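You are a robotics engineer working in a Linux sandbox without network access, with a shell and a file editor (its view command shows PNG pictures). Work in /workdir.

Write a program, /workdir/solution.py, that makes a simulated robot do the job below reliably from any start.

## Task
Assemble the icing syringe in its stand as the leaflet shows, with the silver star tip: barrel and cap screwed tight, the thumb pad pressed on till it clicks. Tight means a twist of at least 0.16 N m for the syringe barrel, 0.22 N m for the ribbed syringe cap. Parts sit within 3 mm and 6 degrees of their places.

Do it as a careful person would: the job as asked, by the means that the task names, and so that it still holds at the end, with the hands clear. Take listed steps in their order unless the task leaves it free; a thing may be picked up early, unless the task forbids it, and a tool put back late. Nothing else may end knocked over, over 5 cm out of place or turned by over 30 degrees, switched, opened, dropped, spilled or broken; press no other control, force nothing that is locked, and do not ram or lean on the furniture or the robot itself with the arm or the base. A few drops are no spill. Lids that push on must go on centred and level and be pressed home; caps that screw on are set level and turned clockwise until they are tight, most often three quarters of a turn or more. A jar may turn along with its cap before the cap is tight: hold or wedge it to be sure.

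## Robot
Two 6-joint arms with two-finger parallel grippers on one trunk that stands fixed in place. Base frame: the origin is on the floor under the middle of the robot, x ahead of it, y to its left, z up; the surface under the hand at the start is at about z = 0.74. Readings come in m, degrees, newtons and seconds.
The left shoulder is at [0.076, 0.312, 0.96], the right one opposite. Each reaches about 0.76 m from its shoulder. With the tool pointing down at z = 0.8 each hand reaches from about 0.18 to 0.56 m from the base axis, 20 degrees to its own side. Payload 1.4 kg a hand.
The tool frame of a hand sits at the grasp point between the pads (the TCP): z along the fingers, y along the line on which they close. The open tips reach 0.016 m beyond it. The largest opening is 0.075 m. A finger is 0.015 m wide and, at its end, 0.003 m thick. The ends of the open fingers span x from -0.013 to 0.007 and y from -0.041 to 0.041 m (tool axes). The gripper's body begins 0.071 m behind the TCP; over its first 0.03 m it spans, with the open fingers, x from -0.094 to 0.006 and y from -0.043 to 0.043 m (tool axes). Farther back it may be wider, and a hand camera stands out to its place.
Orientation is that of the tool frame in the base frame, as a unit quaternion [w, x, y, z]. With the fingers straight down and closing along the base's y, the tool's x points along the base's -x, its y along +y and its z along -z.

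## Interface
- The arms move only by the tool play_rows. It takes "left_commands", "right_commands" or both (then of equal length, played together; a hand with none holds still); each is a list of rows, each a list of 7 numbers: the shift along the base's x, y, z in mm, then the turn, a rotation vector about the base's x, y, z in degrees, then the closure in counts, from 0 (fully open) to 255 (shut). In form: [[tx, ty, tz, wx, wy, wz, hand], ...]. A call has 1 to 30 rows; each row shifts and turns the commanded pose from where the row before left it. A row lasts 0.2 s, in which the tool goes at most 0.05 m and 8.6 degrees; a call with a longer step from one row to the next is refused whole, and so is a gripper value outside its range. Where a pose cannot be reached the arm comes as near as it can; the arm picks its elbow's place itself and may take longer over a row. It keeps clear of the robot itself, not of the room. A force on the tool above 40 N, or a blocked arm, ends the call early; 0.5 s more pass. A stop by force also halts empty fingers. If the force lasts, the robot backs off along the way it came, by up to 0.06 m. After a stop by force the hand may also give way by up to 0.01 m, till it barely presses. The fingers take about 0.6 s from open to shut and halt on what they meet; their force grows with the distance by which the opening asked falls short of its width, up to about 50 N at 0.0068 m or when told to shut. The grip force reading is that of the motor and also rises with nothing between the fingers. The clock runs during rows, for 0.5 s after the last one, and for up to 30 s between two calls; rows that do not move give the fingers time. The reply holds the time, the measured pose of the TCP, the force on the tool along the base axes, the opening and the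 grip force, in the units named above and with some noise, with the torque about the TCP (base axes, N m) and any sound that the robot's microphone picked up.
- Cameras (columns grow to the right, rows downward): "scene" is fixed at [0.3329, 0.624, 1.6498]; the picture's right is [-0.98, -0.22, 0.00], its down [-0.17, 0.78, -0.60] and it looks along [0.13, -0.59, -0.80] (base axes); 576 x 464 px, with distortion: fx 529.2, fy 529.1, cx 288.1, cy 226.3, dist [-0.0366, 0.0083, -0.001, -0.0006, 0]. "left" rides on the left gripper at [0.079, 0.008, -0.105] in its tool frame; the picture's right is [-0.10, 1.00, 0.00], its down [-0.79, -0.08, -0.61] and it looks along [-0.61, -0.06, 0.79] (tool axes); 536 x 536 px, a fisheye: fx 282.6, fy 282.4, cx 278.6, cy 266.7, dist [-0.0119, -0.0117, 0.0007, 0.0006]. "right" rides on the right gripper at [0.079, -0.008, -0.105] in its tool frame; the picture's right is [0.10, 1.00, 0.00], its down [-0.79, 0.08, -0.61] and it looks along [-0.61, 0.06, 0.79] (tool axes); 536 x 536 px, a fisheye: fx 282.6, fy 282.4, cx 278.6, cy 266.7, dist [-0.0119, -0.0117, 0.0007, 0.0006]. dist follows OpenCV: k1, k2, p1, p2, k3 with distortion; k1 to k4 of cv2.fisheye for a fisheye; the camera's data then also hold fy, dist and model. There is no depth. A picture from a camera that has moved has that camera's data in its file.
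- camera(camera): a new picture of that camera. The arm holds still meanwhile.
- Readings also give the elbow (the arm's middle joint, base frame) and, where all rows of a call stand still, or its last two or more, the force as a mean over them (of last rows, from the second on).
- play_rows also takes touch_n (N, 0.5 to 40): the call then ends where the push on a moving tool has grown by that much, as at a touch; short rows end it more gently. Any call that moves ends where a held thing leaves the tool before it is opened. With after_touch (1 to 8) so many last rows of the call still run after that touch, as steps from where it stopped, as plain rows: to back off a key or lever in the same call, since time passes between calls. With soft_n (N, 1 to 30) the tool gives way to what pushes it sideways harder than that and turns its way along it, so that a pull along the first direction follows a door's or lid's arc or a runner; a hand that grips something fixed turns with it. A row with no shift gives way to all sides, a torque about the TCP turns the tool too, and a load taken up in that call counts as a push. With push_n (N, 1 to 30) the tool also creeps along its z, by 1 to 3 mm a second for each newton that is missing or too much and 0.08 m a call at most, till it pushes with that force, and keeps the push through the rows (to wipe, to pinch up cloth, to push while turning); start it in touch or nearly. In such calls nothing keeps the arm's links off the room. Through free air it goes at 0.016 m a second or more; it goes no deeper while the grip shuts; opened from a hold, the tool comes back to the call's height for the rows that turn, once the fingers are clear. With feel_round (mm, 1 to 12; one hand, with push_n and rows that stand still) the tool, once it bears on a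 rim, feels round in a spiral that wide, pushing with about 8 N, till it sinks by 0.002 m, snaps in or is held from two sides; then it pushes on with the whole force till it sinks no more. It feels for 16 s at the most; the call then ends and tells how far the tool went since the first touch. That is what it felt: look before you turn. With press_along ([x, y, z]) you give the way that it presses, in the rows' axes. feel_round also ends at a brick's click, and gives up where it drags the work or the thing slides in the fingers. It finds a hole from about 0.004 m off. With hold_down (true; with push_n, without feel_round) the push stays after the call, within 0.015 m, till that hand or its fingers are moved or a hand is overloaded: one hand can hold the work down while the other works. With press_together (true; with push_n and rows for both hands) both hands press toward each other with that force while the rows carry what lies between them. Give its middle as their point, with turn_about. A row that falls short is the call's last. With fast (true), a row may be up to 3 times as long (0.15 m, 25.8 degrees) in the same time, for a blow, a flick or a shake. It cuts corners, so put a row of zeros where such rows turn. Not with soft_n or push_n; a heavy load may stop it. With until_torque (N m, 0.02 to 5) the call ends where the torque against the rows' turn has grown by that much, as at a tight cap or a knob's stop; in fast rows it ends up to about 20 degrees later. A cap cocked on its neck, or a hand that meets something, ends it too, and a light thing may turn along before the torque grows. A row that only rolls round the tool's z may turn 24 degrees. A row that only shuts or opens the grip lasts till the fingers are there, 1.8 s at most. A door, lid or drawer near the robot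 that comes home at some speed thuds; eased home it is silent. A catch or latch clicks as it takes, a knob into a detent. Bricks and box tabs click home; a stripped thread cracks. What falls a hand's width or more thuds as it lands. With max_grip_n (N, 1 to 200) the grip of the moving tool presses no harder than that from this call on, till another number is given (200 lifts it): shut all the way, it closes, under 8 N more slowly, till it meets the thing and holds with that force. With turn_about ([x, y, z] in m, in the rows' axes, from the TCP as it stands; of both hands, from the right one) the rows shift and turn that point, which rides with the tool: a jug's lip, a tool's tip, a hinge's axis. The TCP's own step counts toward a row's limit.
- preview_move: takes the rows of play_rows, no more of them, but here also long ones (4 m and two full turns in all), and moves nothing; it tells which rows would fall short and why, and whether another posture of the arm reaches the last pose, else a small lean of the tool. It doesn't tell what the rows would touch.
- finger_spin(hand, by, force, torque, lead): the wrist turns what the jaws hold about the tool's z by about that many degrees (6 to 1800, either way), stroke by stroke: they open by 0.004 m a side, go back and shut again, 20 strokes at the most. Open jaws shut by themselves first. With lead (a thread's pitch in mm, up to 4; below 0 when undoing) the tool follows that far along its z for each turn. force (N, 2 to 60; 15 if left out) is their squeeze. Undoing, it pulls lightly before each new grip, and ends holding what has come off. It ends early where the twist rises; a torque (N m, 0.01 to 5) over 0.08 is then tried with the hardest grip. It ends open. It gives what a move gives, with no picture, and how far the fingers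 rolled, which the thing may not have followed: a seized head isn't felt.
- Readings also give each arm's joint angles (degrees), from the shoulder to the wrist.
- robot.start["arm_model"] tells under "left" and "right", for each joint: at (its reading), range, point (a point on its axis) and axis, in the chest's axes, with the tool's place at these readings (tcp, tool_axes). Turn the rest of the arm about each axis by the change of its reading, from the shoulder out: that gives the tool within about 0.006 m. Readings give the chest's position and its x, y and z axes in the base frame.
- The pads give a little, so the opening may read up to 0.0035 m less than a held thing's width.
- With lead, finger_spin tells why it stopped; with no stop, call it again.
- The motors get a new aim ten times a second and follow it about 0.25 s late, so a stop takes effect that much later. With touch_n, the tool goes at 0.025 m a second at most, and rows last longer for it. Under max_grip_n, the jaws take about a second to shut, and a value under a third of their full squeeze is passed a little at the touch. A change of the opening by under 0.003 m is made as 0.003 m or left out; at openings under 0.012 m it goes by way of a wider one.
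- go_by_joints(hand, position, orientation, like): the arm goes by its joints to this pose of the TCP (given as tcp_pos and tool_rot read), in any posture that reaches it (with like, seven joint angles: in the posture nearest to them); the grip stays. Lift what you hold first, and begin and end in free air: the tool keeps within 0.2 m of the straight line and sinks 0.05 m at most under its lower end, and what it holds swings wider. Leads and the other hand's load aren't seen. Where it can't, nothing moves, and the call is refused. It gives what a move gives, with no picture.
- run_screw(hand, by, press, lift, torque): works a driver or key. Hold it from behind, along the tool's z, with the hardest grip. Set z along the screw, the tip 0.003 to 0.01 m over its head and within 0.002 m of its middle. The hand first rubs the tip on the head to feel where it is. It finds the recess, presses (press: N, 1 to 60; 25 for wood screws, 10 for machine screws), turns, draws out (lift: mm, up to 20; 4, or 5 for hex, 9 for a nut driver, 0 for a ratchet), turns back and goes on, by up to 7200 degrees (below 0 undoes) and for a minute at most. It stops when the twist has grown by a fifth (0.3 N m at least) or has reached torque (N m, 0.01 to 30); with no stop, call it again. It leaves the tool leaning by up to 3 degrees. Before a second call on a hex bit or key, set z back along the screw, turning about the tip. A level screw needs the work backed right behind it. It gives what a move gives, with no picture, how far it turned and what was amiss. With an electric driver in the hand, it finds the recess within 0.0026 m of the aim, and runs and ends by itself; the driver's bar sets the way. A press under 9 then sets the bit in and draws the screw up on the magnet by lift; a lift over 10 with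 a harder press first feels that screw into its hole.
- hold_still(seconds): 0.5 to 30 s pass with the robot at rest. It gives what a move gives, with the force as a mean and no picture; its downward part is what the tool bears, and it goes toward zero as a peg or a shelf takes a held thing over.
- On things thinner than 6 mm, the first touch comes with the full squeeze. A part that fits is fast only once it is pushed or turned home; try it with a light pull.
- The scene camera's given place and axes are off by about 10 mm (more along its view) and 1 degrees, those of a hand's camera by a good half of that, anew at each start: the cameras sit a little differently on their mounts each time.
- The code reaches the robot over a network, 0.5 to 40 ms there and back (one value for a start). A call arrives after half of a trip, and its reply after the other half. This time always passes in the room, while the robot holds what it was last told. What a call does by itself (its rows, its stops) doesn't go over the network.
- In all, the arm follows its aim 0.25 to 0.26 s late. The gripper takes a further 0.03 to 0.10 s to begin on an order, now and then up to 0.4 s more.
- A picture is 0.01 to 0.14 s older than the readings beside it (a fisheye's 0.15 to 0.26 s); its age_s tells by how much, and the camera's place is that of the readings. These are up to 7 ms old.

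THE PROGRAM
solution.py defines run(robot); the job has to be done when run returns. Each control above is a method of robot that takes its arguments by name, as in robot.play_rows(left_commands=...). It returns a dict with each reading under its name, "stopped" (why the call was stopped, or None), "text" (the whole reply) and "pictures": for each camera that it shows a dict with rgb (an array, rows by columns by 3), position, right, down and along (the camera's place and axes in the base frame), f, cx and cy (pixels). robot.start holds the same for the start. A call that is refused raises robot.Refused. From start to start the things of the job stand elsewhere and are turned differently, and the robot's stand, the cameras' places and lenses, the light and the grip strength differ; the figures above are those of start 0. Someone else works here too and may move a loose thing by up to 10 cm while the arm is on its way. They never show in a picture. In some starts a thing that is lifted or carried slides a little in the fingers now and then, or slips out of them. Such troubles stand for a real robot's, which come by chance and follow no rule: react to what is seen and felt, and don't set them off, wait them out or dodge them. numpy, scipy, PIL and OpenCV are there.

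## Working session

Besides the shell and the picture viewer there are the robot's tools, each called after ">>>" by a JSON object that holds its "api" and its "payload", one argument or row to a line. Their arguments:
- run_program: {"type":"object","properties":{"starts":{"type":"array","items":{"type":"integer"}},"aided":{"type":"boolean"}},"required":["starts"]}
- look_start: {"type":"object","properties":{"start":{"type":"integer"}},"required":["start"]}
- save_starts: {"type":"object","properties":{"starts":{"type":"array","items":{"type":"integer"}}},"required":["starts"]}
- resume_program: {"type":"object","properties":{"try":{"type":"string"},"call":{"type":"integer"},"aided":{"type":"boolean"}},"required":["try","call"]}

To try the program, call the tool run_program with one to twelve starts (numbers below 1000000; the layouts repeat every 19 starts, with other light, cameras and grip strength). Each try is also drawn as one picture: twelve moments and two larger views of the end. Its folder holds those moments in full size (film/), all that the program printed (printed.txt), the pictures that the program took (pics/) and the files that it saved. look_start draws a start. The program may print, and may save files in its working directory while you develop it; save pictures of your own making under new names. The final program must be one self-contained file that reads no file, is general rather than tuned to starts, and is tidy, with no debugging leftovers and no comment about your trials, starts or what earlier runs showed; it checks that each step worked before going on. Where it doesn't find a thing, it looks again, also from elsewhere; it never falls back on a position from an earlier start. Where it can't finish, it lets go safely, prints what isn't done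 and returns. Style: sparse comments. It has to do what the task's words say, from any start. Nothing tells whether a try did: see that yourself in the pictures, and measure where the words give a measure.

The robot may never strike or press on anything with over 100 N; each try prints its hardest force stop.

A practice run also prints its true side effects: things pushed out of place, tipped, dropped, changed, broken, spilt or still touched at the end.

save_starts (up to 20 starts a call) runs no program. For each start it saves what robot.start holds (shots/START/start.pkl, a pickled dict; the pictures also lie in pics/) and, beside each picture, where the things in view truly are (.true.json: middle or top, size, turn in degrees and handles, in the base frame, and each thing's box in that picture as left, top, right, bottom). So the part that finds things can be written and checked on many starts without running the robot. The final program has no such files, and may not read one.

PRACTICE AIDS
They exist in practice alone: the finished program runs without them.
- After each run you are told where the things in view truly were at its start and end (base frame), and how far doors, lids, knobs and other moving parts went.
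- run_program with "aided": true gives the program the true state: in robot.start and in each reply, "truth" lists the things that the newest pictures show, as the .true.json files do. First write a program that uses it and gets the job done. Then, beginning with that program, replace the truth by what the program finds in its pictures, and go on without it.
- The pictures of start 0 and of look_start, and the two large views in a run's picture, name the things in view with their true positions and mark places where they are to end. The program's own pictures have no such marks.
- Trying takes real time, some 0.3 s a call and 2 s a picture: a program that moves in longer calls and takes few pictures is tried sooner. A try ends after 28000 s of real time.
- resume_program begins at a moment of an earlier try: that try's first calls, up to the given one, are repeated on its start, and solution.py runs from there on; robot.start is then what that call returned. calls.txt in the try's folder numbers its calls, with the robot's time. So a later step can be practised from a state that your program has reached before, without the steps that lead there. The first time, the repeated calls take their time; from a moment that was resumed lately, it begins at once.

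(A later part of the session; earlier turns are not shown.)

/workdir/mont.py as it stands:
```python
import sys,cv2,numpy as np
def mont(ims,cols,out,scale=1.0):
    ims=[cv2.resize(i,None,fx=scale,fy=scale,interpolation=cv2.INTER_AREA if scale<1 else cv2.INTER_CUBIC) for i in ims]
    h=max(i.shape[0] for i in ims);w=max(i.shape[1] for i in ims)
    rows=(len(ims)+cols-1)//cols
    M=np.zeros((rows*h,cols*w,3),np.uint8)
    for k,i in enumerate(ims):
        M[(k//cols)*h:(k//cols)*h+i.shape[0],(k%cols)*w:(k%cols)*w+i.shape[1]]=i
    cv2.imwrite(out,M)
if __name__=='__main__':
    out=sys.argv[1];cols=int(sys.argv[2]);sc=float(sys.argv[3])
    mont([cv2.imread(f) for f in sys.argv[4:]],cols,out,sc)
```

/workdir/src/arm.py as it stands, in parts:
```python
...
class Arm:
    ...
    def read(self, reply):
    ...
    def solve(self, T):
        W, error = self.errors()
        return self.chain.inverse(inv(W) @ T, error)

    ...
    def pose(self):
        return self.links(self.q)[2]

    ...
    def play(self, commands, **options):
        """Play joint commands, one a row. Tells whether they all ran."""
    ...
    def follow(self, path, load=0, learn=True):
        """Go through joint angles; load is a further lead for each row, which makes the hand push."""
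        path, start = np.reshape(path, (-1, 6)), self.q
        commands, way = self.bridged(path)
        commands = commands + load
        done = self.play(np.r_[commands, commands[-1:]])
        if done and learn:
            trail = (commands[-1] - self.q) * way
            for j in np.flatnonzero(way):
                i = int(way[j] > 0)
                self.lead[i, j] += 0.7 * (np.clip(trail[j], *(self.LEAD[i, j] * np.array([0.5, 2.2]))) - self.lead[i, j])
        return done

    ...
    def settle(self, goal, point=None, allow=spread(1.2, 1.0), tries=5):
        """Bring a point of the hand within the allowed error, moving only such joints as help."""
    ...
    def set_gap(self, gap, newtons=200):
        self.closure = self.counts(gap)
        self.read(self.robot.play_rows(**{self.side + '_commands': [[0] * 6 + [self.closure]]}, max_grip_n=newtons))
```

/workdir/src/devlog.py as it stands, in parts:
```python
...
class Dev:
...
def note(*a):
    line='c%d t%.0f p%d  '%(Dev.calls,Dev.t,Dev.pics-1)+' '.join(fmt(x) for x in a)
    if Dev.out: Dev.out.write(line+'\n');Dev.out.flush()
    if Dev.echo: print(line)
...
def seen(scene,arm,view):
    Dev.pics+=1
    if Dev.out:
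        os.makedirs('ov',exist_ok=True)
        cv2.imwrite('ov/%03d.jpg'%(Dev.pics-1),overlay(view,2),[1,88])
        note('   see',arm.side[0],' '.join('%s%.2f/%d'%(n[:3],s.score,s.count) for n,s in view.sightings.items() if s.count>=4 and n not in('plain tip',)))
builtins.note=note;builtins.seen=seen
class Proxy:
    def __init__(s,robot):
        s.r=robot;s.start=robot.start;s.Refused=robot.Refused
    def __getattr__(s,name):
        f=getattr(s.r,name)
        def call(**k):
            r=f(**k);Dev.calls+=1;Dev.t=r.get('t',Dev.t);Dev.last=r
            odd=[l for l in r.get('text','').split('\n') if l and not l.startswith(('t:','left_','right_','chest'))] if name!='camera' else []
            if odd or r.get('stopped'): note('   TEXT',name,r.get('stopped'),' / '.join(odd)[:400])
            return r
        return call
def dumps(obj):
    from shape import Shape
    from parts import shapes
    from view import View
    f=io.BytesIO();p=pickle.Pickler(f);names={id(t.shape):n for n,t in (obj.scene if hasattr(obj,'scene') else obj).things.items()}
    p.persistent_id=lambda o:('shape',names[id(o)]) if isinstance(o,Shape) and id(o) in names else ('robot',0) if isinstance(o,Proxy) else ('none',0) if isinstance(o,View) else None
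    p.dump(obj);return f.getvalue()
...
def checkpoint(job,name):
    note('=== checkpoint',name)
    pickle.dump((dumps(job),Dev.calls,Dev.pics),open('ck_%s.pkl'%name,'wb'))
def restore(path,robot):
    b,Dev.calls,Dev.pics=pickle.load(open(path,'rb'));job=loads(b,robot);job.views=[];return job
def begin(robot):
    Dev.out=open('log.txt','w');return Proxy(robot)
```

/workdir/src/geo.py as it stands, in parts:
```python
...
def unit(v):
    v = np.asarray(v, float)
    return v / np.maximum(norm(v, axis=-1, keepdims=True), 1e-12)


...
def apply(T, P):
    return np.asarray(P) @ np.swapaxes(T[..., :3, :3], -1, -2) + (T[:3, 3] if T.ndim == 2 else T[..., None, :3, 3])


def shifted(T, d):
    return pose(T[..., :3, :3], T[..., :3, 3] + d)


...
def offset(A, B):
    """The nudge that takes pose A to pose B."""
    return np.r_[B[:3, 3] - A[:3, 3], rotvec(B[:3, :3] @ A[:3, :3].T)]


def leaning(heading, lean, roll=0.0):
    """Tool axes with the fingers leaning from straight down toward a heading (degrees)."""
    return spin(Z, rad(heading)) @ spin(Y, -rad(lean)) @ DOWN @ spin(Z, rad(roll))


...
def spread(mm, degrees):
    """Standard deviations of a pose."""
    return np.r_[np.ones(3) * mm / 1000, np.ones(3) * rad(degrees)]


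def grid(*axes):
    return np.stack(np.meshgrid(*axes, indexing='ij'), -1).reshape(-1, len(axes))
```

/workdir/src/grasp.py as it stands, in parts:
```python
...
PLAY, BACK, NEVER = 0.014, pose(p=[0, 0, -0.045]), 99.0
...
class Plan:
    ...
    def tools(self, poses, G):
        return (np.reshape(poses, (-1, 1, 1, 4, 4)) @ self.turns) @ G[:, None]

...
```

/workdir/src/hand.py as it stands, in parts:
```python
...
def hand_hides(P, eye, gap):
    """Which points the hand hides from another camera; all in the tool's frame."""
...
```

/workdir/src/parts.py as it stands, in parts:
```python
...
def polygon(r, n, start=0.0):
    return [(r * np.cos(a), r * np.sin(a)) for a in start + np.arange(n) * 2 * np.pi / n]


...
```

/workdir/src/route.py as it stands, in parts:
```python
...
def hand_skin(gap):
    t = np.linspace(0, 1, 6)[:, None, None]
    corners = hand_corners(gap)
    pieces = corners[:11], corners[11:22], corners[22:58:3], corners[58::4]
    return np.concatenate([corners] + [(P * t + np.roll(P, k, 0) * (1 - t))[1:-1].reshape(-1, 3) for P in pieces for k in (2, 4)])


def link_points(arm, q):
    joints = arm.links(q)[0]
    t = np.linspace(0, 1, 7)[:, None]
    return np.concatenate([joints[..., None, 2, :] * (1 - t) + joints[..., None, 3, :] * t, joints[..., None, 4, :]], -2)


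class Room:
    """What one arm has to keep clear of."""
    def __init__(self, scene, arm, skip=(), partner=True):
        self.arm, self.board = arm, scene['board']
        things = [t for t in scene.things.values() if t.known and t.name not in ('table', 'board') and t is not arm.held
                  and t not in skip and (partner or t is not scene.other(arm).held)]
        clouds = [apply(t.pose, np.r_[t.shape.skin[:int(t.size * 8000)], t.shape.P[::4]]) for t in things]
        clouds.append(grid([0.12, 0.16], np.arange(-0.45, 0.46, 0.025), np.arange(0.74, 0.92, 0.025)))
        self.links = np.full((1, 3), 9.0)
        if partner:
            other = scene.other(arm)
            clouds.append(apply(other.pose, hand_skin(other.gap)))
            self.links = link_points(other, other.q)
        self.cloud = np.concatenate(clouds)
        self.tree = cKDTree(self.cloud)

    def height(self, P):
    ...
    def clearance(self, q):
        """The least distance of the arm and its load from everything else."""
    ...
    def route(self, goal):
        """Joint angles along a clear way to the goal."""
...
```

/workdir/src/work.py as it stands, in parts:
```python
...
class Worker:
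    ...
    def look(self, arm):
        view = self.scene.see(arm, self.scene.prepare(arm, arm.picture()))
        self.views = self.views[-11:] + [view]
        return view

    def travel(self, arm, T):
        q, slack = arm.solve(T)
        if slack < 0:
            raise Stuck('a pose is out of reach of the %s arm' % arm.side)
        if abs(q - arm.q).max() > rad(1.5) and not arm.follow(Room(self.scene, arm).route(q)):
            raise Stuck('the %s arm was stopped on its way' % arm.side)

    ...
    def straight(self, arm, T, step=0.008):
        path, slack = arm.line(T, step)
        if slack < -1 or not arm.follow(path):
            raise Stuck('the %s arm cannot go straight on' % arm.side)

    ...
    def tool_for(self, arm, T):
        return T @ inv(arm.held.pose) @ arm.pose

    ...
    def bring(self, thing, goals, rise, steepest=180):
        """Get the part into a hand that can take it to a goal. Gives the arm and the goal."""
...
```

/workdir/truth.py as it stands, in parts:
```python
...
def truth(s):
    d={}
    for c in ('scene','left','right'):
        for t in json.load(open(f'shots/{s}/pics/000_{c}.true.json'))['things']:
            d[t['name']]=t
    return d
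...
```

View /workdir/runs/013_start1/film.png

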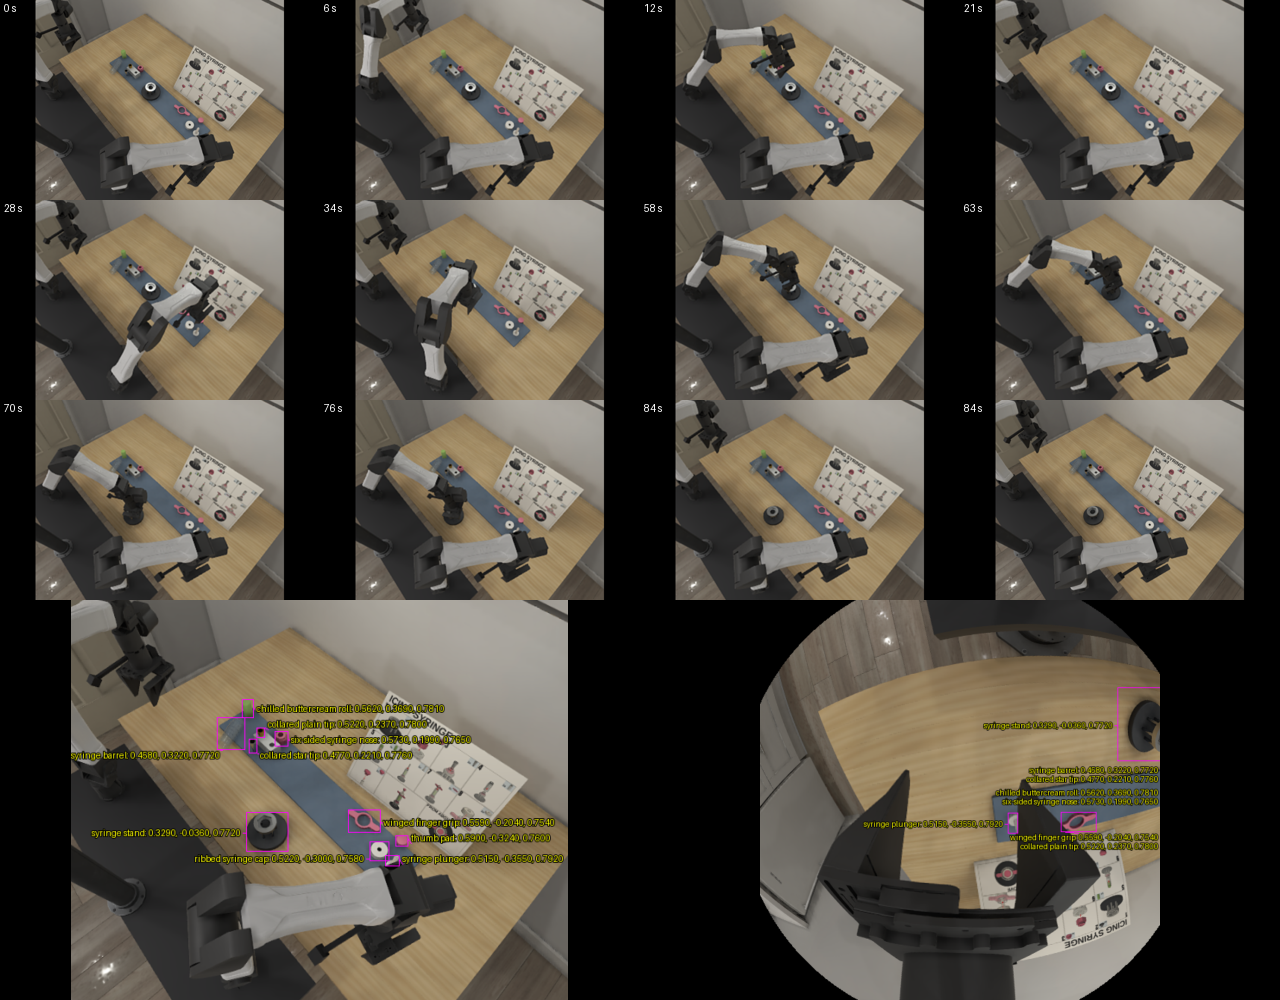

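```bash
cd /workdir; export OMP_NUM_THREADS=1
python - <<'E'
p='/workdir/src/devlog.py';s=open(p).read()
s=s.replace("""if l and not l.startswith(('t:','left_','right_','chest'))]""","""if l and not l.startswith(('t:','left_','right_','chest','left joints allow','right joints allow'))]""")
s=s.replace("""        note('   see',arm.side[0],' '.join('%s%.2f/%d'%(n[:3],s.score,s.count) for n,s in view.sightings.items() if s.count>=4 and n not in('plain tip',)))
""","""        note('   see',arm.side[0],' '.join('%s%.2f/%d'%(n[:3],s.score,s.count) for n,s in view.sightings.items() if s.count>=4 and n not in('plain tip',)))
        pickle.dump((dumps(scene),arm.side,view.pic_data),open('ov/%03d.pkl'%(Dev.pics-1),'wb'))
        Dev.truth.update({NAMES.get(t['name'],t['name']):t for t in getattr(Dev,'last',{}).get('truth') or []})
NAMES={v:k for k,v in {'stand':'syringe stand','nose':'six-sided syringe nose','tip':'collared star tip','barrel':'syringe barrel','roll':'chilled buttercream roll','plunger':'syringe plunger','grip':'winged finger grip','cap':'ribbed syringe cap','pad':'thumb pad'}.items()}
Dev.truth={}
def tru(S,*names):
    "true and believed middle relative to the stand's foot, mm"
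    if 'stand' not in Dev.truth: return ''
    o=np.array(Dev.truth['stand']['centre'])-[0,0,.032];out=''
    for n in names:
        t=Dev.truth.get(n)
        if t: out+=' %s true %s yaw %d tilt %d, believed %s'%(n,np.round((np.array(t['centre'])-o)*1000),t['yaw']-Dev.truth['stand']['yaw'],t['tilt'],np.round((S[n].centre-S['stand'].centre+[0,0,.032])*1000,1))
    return out
builtins.tru=tru
""")
s=s.replace("        pickle.dump((dumps(scene),arm.side,view.pic_data),open('ov/%03d.pkl'%(Dev.pics-1),'wb'))\n","")
open(p,'w').write(s)
p='/workdir/src/arm.py';s=open(p).read()
s=s.replace("""        done = self.play(np.r_[commands, commands[-1:]])
""","""        done = self.play(np.r_[commands, commands[-1:]])
        note('      follow', self.side[0], len(path), 'miss', np.round(deg(self.q - path[-1]), 2).tolist(), 'way', way.astype(int).tolist(), 'F', self.force.tolist())
""")
open(p,'w').write(s)
E
cat >> src/work.py <<'E'

    def watch(self, arm, point, tools):
        """Put the other hand's camera where it sees a point from the side while the arm works at these tool poses."""
        helper = self.scene.other(arm)
        room, busy = Room(self.scene, helper, partner=False), arm.solve(tools)[0]
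        room.add(apply(tools, hand_skin(arm.gap + PLAY)).reshape(-1, 3), link_points(arm, busy).reshape(-1, 3))
        heading, lean, roll, x, z = grid(np.arange(-135, 46, 15) * helper.sign, range(15, 80, 15), (-60, 0, 60), (-0.07, -0.03, 0.01),
                                         (0.09, 0.13, 0.18)).T
        R = leaning(heading, lean, roll)
        T = pose(R, point - x[:, None] * R[:, :, 0] - z[:, None] * R[:, :, 2])
        q, slack = helper.solve(T)
        rays, own = point - (T @ helper.mount)[:, :3, 3], point - (tools[0] @ arm.mount)[:3, 3]
        cost = 6 * norm(rays, axis=1) + np.sum(unit(rays) * unit(own * [1, 1, 0]), 1) ** 2 + 2 * (unit(rays)[:, 2] + 0.4) ** 2
        cost += 0.2 * q[:, 4] ** 2 + 0.1 * norm(q - helper.q, axis=1) + NEVER * (slack < 3)
        ring = point + 0.018 * np.c_[polygon(1, 12), np.zeros(12)]
        order = np.argsort(cost)[:400]
        order = order[(cost[order] < NEVER) & (room.clearance(q[order]) > 0.035)][:80]
        for i in order:
            eye = apply(inv(tools[0]), point - rays[i])
            cost[i] += 2 * hand_hides(apply(inv(tools[0]), ring), eye, arm.gap).mean()
        if len(order):
            i = order[np.argmin(cost[order])]
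            note('watch', heading[i], lean[i], roll[i], x[i], z[i], cost[i])
            if helper.closure:
                helper.set_gap(OPEN)
            self.travel(helper, T[i])
E
python - <<'E'
p='/workdir/src/route.py';s=open(p).read()
s=s.replace("""        self.links = np.full((1, 3), 9.0)
        if partner:
            other = scene.other(arm)
            clouds.append(apply(other.pose, hand_skin(other.gap)))
            self.links = link_points(other, other.q)
        self.cloud = np.concatenate(clouds)
        self.tree = cKDTree(self.cloud)
""","""        self.cloud, self.links = np.concatenate(clouds), np.full((1, 3), 9.0)
        self.tree = cKDTree(self.cloud)
        if partner:
            other = scene.other(arm)
            self.add(apply(other.pose, hand_skin(other.gap)), link_points(other, other.q))

    def add(self, hand, links):
        self.cloud, self.links = np.r_[self.cloud, hand], np.r_[self.links, links]
        self.tree = cKDTree(self.cloud)
""")
open(p,'w').write(s)
E
cat > solution.py <<'E'
import sys,os
os.environ['OMP_NUM_THREADS']=os.environ['OPENBLAS_NUM_THREADS']='1'
sys.path[:0]=['/workdir/src']
from devlog import *
from work import *
def run(robot):
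    robot=begin(robot)
    w=restore('/workdir/runs/013_start1/ck_stand.pkl',robot)
    S=w.scene;t=S['nose'];st=S['stand']
    goal=st.pose@pose(p=[0,0,.056])
    arm,T=w.bring(t,goal[None],0.025);rel=inv(st.pose)@T
    h=S.other(arm)
    at=lambda dz: w.tool_for(arm,shifted(st.pose@rel,dz*Z))
    w.travel(arm,at(.025));w.look(arm);note('own',offset(st.pose@rel,t.pose),tru(S,'nose'))
    w.watch(arm,apply(st.pose,[0,0,.07]),np.array([at(.012),at(0),at(.04)]))
    w.look(h);note('both',offset(st.pose@rel,t.pose),tru(S,'nose'))
    w.straight(arm,at(.011),.004)
    for i in range(3):
        w.look(arm);note('own',offset(st.pose@rel,t.pose),tru(S,'nose'))
        w.look(h);note('both',offset(st.pose@rel,t.pose),tru(S,'nose'))
        arm.settle(at(.011),apply(st.pose,[0,0,.067]),spread(np.array([.5,.5,1.5]),np.array([1.5,1.5,.6])))
        note('settled',offset(st.pose@rel,t.pose))
    w.rel=rel;checkpoint(w,'over')
    w.straight(arm,at(-.004),.002)
    note('pushed',offset(st.pose@rel,t.pose))
    w.look(arm);w.look(h);note('both',offset(st.pose@rel,t.pose),tru(S,'nose'))
E
```

```text
(no output)
```

>>> {"api": "resume_program", "payload": {
  "try": "runs/013_start1",
  "call": 38,
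  "aided": true
}}

```text
start 1: the program ran to its end; ended at 130 s after 45 calls; force stops 0; side effects: syringe nose is still touched; picture: runs/014_start1/film.png
truly, at the start (base frame, m): syringe stand middle [0.507, 0.015, 0.782], turned -179.0 degrees; six-sided syringe nose middle [0.573, 0.199, 0.765], turned 12.0 degrees; collared star tip middle [0.477, 0.221, 0.776], turned 9.0 degrees; chilled buttercream roll middle [0.562, 0.369, 0.781], turned -111.0 degrees; syringe plunger middle [0.515, -0.355, 0.792], turned 176.0 degrees; winged finger grip middle [0.559, -0.204, 0.754], turned -79.0 degrees; syringe barrel middle [0.46, 0.32, 0.772], turned 109.0 degrees; ribbed syringe cap middle [0.522, -0.3, 0.758], turned -90.0 degrees; thumb pad middle [0.59, -0.324, 0.76], turned -45.0 degrees; collared plain tip middle [0.522, 0.237, 0.781], turned -90.0 degrees
truly, at the end (base frame, m): syringe stand middle [0.329, -0.036, 0.772], turned 151.0 degrees; six-sided syringe nose middle [0.33, -0.039, 0.819], turned -88.0 degrees; collared star tip middle [0.477, 0.221, 0.776], turned 9.0 degrees; chilled buttercream roll middle [0.562, 0.369, 0.781], turned -111.0 degrees; syringe plunger middle [0.515, -0.355, 0.792], turned 176.0 degrees; winged finger grip middle [0.559, -0.204, 0.754], turned -79.0 degrees; syringe barrel middle [0.458, 0.322, 0.772], turned 116.0 degrees; ribbed syringe cap middle [0.522, -0.3, 0.758], turned -90.0 degrees; thumb pad middle [0.59, -0.324, 0.76], turned -45.0 degrees; syringe parts board middle [0.522, 0.0, 0.763], turned -90.0 degrees; collared plain tip middle [0.522, 0.237, 0.78], turned -90.0 degrees
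```

```bash
cd /workdir; cut -c1-200 runs/014_start1/log.txt; cat > ovm.py <<'E'
import sys,cv2,glob
from mont import mont
r=glob.glob('/workdir/runs/%s*'%sys.argv[1])[0]
ims=[]
for a in sys.argv[2:]:
    im=cv2.imread(r+'/ov/%03d.jpg'%int(a))[260:1000,130:940];cv2.putText(im,a,(10,40),0,1.2,(0,255,255),2);ims.append(im)
c=2 if len(ims) in(2,4) else 3 if len(ims)<=9 else 4
mont(ims,min(c,len(ims)),'/workdir/v/a.png',{2:.9,3:.7,4:.55}[c])
E
```

```text
c38 t0 p16  pick nose left 2.672 beta 0 [0.     0.     0.0389]
c41 t87 p16        follow l 21 miss [0.07, 0.6, -0.18, 0.08, 0.39, 0.66] way [1, 1, -1, 1, 1, 1] F [-7.2, 0.5, -0.6]
c42 t87 p17     see l tab0.95/37 boa0.91/90 blo0.83/152 nos0.80/265 tip0.73/153 bar0.80/118 rol0.79/58
c43 t88 p17        follow l 4 miss [-0.5, 0.05, 0.33, -1.51, -0.22, 0.05] way [-1, -1, 1, -1, 1, 0] F [8.4, 0.5, -1.3]
c44 t88 p18     see l tab0.41/35 boa0.76/77 blo0.76/127 nos0.69/277 tip0.76/171 bar0.72/85 rol0.48/35
c45 t90 p18        follow l 4 miss [0.11, 0.11, 0.24, -0.88, -0.08, 0.49] way [1, 1, 1, -1, 1, -1] F [0.9, 0.3, 2.0]
c46 t90 p19     see l tab0.99/34 boa0.81/73 blo0.91/123 nos0.69/277 tip0.75/178 bar0.80/68 rol0.57/5
c46 t90 p19  at grasp [3.5 -1.3 -1.0 | -0.4 -0.8 0.5]
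c47 t91 p19        follow l 1 miss [-0.01, -0.06, -0.68, 0.15, -0.0, 0.02] way [0, 0, -1, 1, 1, -1] F [-2.6, -0.2, -0.1]
c48 t92 p19        follow l 1 miss [-0.05, -0.02, 0.52, -0.43, -0.09, 0.5] way [0, 0, 1, 0, 0, 1] F [5.9, -1.3, -0.1]
c49 t93 p19        follow l 1 miss [-0.03, -0.01, 0.39, -0.08, -0.14, 0.31] way [0, 0, -1, 0, 1, -1] F [-3.8, -0.3, -1.0]
c50 t94 p19        follow l 1 miss [-0.08, -0.01, 0.4, -0.17, 0.35, 0.06] way [0, 0, -1, 1, 1, -1] F [-3.1, 0.5, -1.8]
c51 t95 p19        follow l 1 miss [0.0, 0.0, 0.17, -0.15, -0.75, -0.08] way [1, 0, -1, 0, -1, -1] F [-3.0, -0.3, -0.4]
c51 t95 p19  settled [-0.2 -2.2 -0.3 | -0.7 -0.1 -0.2]
c52 t97 p19  gap 0.0317 0.0334 25.2
c53 t98 p19        follow l 4 miss [-0.09, -0.79, 0.97, -0.8, 0.1, 0.03] way [0, -1, -1, 1, 0, 0] F [2.9, -0.8, -1.6]
c54 t98 p20     see l tab0.58/36 boa0.63/87 blo0.63/155 nos0.73/210 tip0.70/159 bar0.81/155 rol0.75/31
c54 t98 p20  in hand [-2.6 0.2 0.1 | -0.3 -0.1 -0.3] gap 0.0317
c54 t98 p20  place True 0.4251
c55 t105 p20        follow l 24 miss [-0.08, 0.43, 0.27, -0.33, -0.96, 1.02] way [-1, 1, 1, -1, -1, 1] F [0.1, -0.3, 0.9]
c56 t105 p21     see l tab0.88/68 boa0.73/211 blo0.83/113 sta0.67/390 nos0.71/210 tip0.43/65 plu0.62/56 cap0.79/48
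c56 t105 p21  own [-1.9 0.6 21.5 | 0.4 1.0 0.7]  nose true [-1. -2. 94.] yaw -238 tilt 0, believed [-1.6  0.4 92. ]
c56 t105 p21  watch 75 60 0 0.01 0.13 1.866
c57 t110 p21        follow r 18 miss [0.16, -0.79, -0.3, 1.03, -0.65, -0.17] way [1, -1, 1, -1, 1, 1] F [3.1, -1.1, -0.5]
c58 t110 p22     see r tab0.88/128 boa0.75/212 blo0.70/99 lea0.31/54 sta0.64/614 nos0.66/148 tip0.49/61 bar0.08/56 rol0.58/33
c58 t110 p22  both [-1.8 0.6 21.8 | 0.3 0.8 0.8]  nose true [-2. -2. 93.] yaw -238 tilt 0, believed [-1.5  0.4 92.3]
c59 t112 p22        follow l 3 miss [0.08, -0.01, 0.23, -0.38, -0.22, -0.32] way [-1, 0, 1, -1, 1, -1] F [3.2, -2.1, 1.0]
c60 t112 p23     see l tab0.85/53 boa0.63/191 blo0.82/109 sta0.70/392 nos0.70/210 tip0.41/48 plu0.43/45 cap0.85/36
c60 t112 p23  own [-0.1 -1.2 10.0 | -0.4 0.3 -0.1]  nose true [ 0. -2. 82.] yaw -239 tilt 1, believed [ 0.  -1.2 80.5]
c61 t112 p24     see r tab0.29/128 boa0.13/208 blo0.16/99 lea0.05/58 sta0.21/541 nos0.49/143 tip0.26/60 bar0.09/46 rol0.25/31
c61 t112 p24  both [-0.1 -1.3 9.8 | -0.4 0.3 -0.2]  nose true [ 0. -2. 82.] yaw -239 tilt 1, believed [ 0.  -1.3 80.2]
c62 t113 p24        follow l 1 miss [0.09, -0.02, 0.17, -0.08, 0.04, 0.1] way [0, 0, 1, 0, 1, 0] F [1.1, -0.7, -0.1]
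c63 t114 p24        follow l 1 miss [0.06, 0.15, -0.04, 0.04, 0.06, -0.06] way [0, -1, 0, 0, -1, -1] F [3.0, -3.6, -0.7]
c64 t115 p24        follow l 1 miss [0.08, 0.03, 0.71, -0.6, -0.04, -0.07] way [0, 0, 0, 0, -1, 1] F [4.1, -3.6, 0.6]
c65 t116 p24        follow l 1 miss [0.07, -0.24, 0.65, -0.45, 0.12, 0.01] way [0, -1, 0, 0, -1, 0] F [3.2, -4.9, -0.9]
c66 t117 p24        follow l 1 miss [0.03, 0.14, 0.01, 0.02, -0.13, -0.0] way [0, -1, 0, 0, -1, 0] F [4.2, -4.8, -0.8]
c66 t117 p24  settled [-0.6 0.3 10.4 | -1.0 0.4 0.1]
c67 t117 p25     see l tab0.72/55 boa0.54/190 blo0.76/110 sta0.63/390 nos0.69/210 tip0.39/49 plu0.25/54 cap0.52/45
c67 t117 p25  own [-1.5 -0.9 10.0 | -1.0 0.2 -0.2]  nose true [-2. -2. 81.] yaw -239 tilt 1, believed [-1.4 -0.7 80.5]
c68 t117 p26     see r tab0.60/128 boa0.25/213 blo0.18/99 lea0.14/58 sta0.61/544 nos0.74/144 tip0.19/60 bar0.06/55 rol0.23/32
c68 t117 p26  both [-1.5 -0.9 10.3 | -1.1 0.1 -0.2]  nose true [-2. -2. 81.] yaw -239 tilt 1, believed [-1.4 -0.7 80.7]
c69 t118 p26        follow l 1 miss [-0.04, 0.09, 0.27, -0.03, -0.14, -0.18] way [0, 0, 0, 0, 1, 1] F [0.0, 0.1, -0.2]
c70 t119 p26        follow l 1 miss [-0.2, -0.04, -0.99, -0.08, 0.11, -0.0] way [0, 0, -1, 0, 1, 0] F [-0.9, 1.5, -1.7]
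c71 t120 p26        follow l 1 miss [-0.06, 0.0, 0.05, -0.08, -0.02, 0.22] way [0, 0, 1, 0, 1, 1] F [2.2, -1.7, 0.9]
c72 t121 p26        follow l 1 miss [-0.02, -0.06, 0.18, 0.01, 0.13, 0.17] way [0, 0, 0, 0, 1, -1] F [1.7, -0.1, -0.4]
c73 t122 p26        follow l 1 miss [0.03, -0.04, 0.08, -0.07, -0.08, 0.0] way [0, -1, 0, 0, 0, 0] F [4.4, -3.6, -0.4]
c73 t122 p26  settled [0.1 0.1 10.8 | -0.5 -1.0 0.1]
c74 t122 p27     see l tab0.69/50 boa0.49/205 blo0.79/114 sta0.65/397 nos0.69/210 tip0.37/57 plu0.50/48 cap0.60/49
c74 t122 p27  own [0.6 1.0 10.6 | -0.5 -0.8 0.3]  nose true [ 0.  0. 82.] yaw -239 tilt 1, believed [ 0.5  1.1 81.1]
c75 t122 p28     see r tab0.91/129 boa0.66/210 blo0.65/99 lea0.15/56 sta0.64/554 nos0.52/143 tip0.43/60 bar0.07/52 rol0.57/32
c75 t122 p28  both [0.6 1.1 10.7 | -0.6 -0.9 0.3]  nose true [ 0.  0. 82.] yaw -239 tilt 1, believed [ 0.5  1.1 81.2]
c76 t124 p28        follow l 1 miss [0.08, 0.05, 0.11, 0.04, 0.12, -0.0] way [0, 0, 0, 0, -1, 0] F [1.2, -3.0, -0.4]
c77 t124 p28        follow l 1 miss [0.02, 0.02, 0.16, 0.0, 0.24, -0.14] way [0, 0, -1, 0, -1, -1] F [-1.1, 2.6, -1.2]
c78 t126 p28        follow l 1 miss [0.12, 0.01, 0.15, -0.05, -0.2, 0.0] way [0, 0, -1, 0, -1, 0] F [-1.7, 2.2, -1.8]
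c79 t126 p28        follow l 1 miss [0.08, -0.02, 0.04, 0.06, 0.09, -0.2] way [0, 0, 0, 0, 0, 1] F [0.1, -0.7, -1.0]
c80 t127 p28        follow l 1 miss [-0.02, 0.01, -0.74, -0.04, 0.19, -0.04] way [0, 0, -1, 0, -1, -1] F [-2.9, 2.4, -1.5]
c80 t127 p28  settled [3.4 -2.9 14.1 | -1.7 -0.8 -0.0]
c80 t127 p28  === checkpoint over
c81 t130 p28        follow l 10 miss [-0.04, -1.27, -0.02, 0.37, -0.15, -0.03] way [-1, 1, 1, -1, 1, 1] F [2.3, -0.7, 8.6]
c81 t130 p28  pushed [0.5 -2.0 5.4 | -0.8 -0.5 -0.1]
c82 t130 p29     see l tab0.92/49 boa0.73/189 blo0.82/112 sta0.57/394 nos0.68/192 tip0.62/35 plu0.46/47 cap0.49/35
c83 t130 p30     see r tab0.94/126 boa0.66/202 blo0.71/99 lea0.20/56 sta0.64/502 nos0.23/109 tip0.46/60 bar0.05/38 rol0.62/31
c83 t130 p30  both [1.8 -2.6 5.4 | -0.9 -0.7 -0.1]  nose true [ 1. -3. 79.] yaw -239 tilt 2, believed [ 1.7 -2.5 75.9]
```

```bash
cd /workdir && wc -l src/*.py solution.py && ls
```

```text
  155 src/arm.py
  142 src/belief.py
   61 src/chain.py
   71 src/devlog.py
  135 src/find.py
   92 src/geo.py
  169 src/grasp.py
   82 src/hand.py
   26 src/lens.py
   50 src/parts.py
  100 src/route.py
   84 src/scene.py
  120 src/shape.py
   97 src/view.py
  139 src/work.py
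   26 solution.py
 1549 total
__pycache__
board.pkl
bundle.pkl
dims.json
dv.py
ex.py
kin.py
models.py
mont.py
off.py
ov.py
ovm.py
pics
runs
shots
solution.py
src
start0
sv.py
t1.py
t10.py
t11.py
t12.py
t2.py
t3.py
t4.py
t5.py
t6.py
t7.py
t8.py
t9.py
t_board.py
t_bundle.py
t_dims.py
t_finger.py
t_show.py
truth.py
v
```

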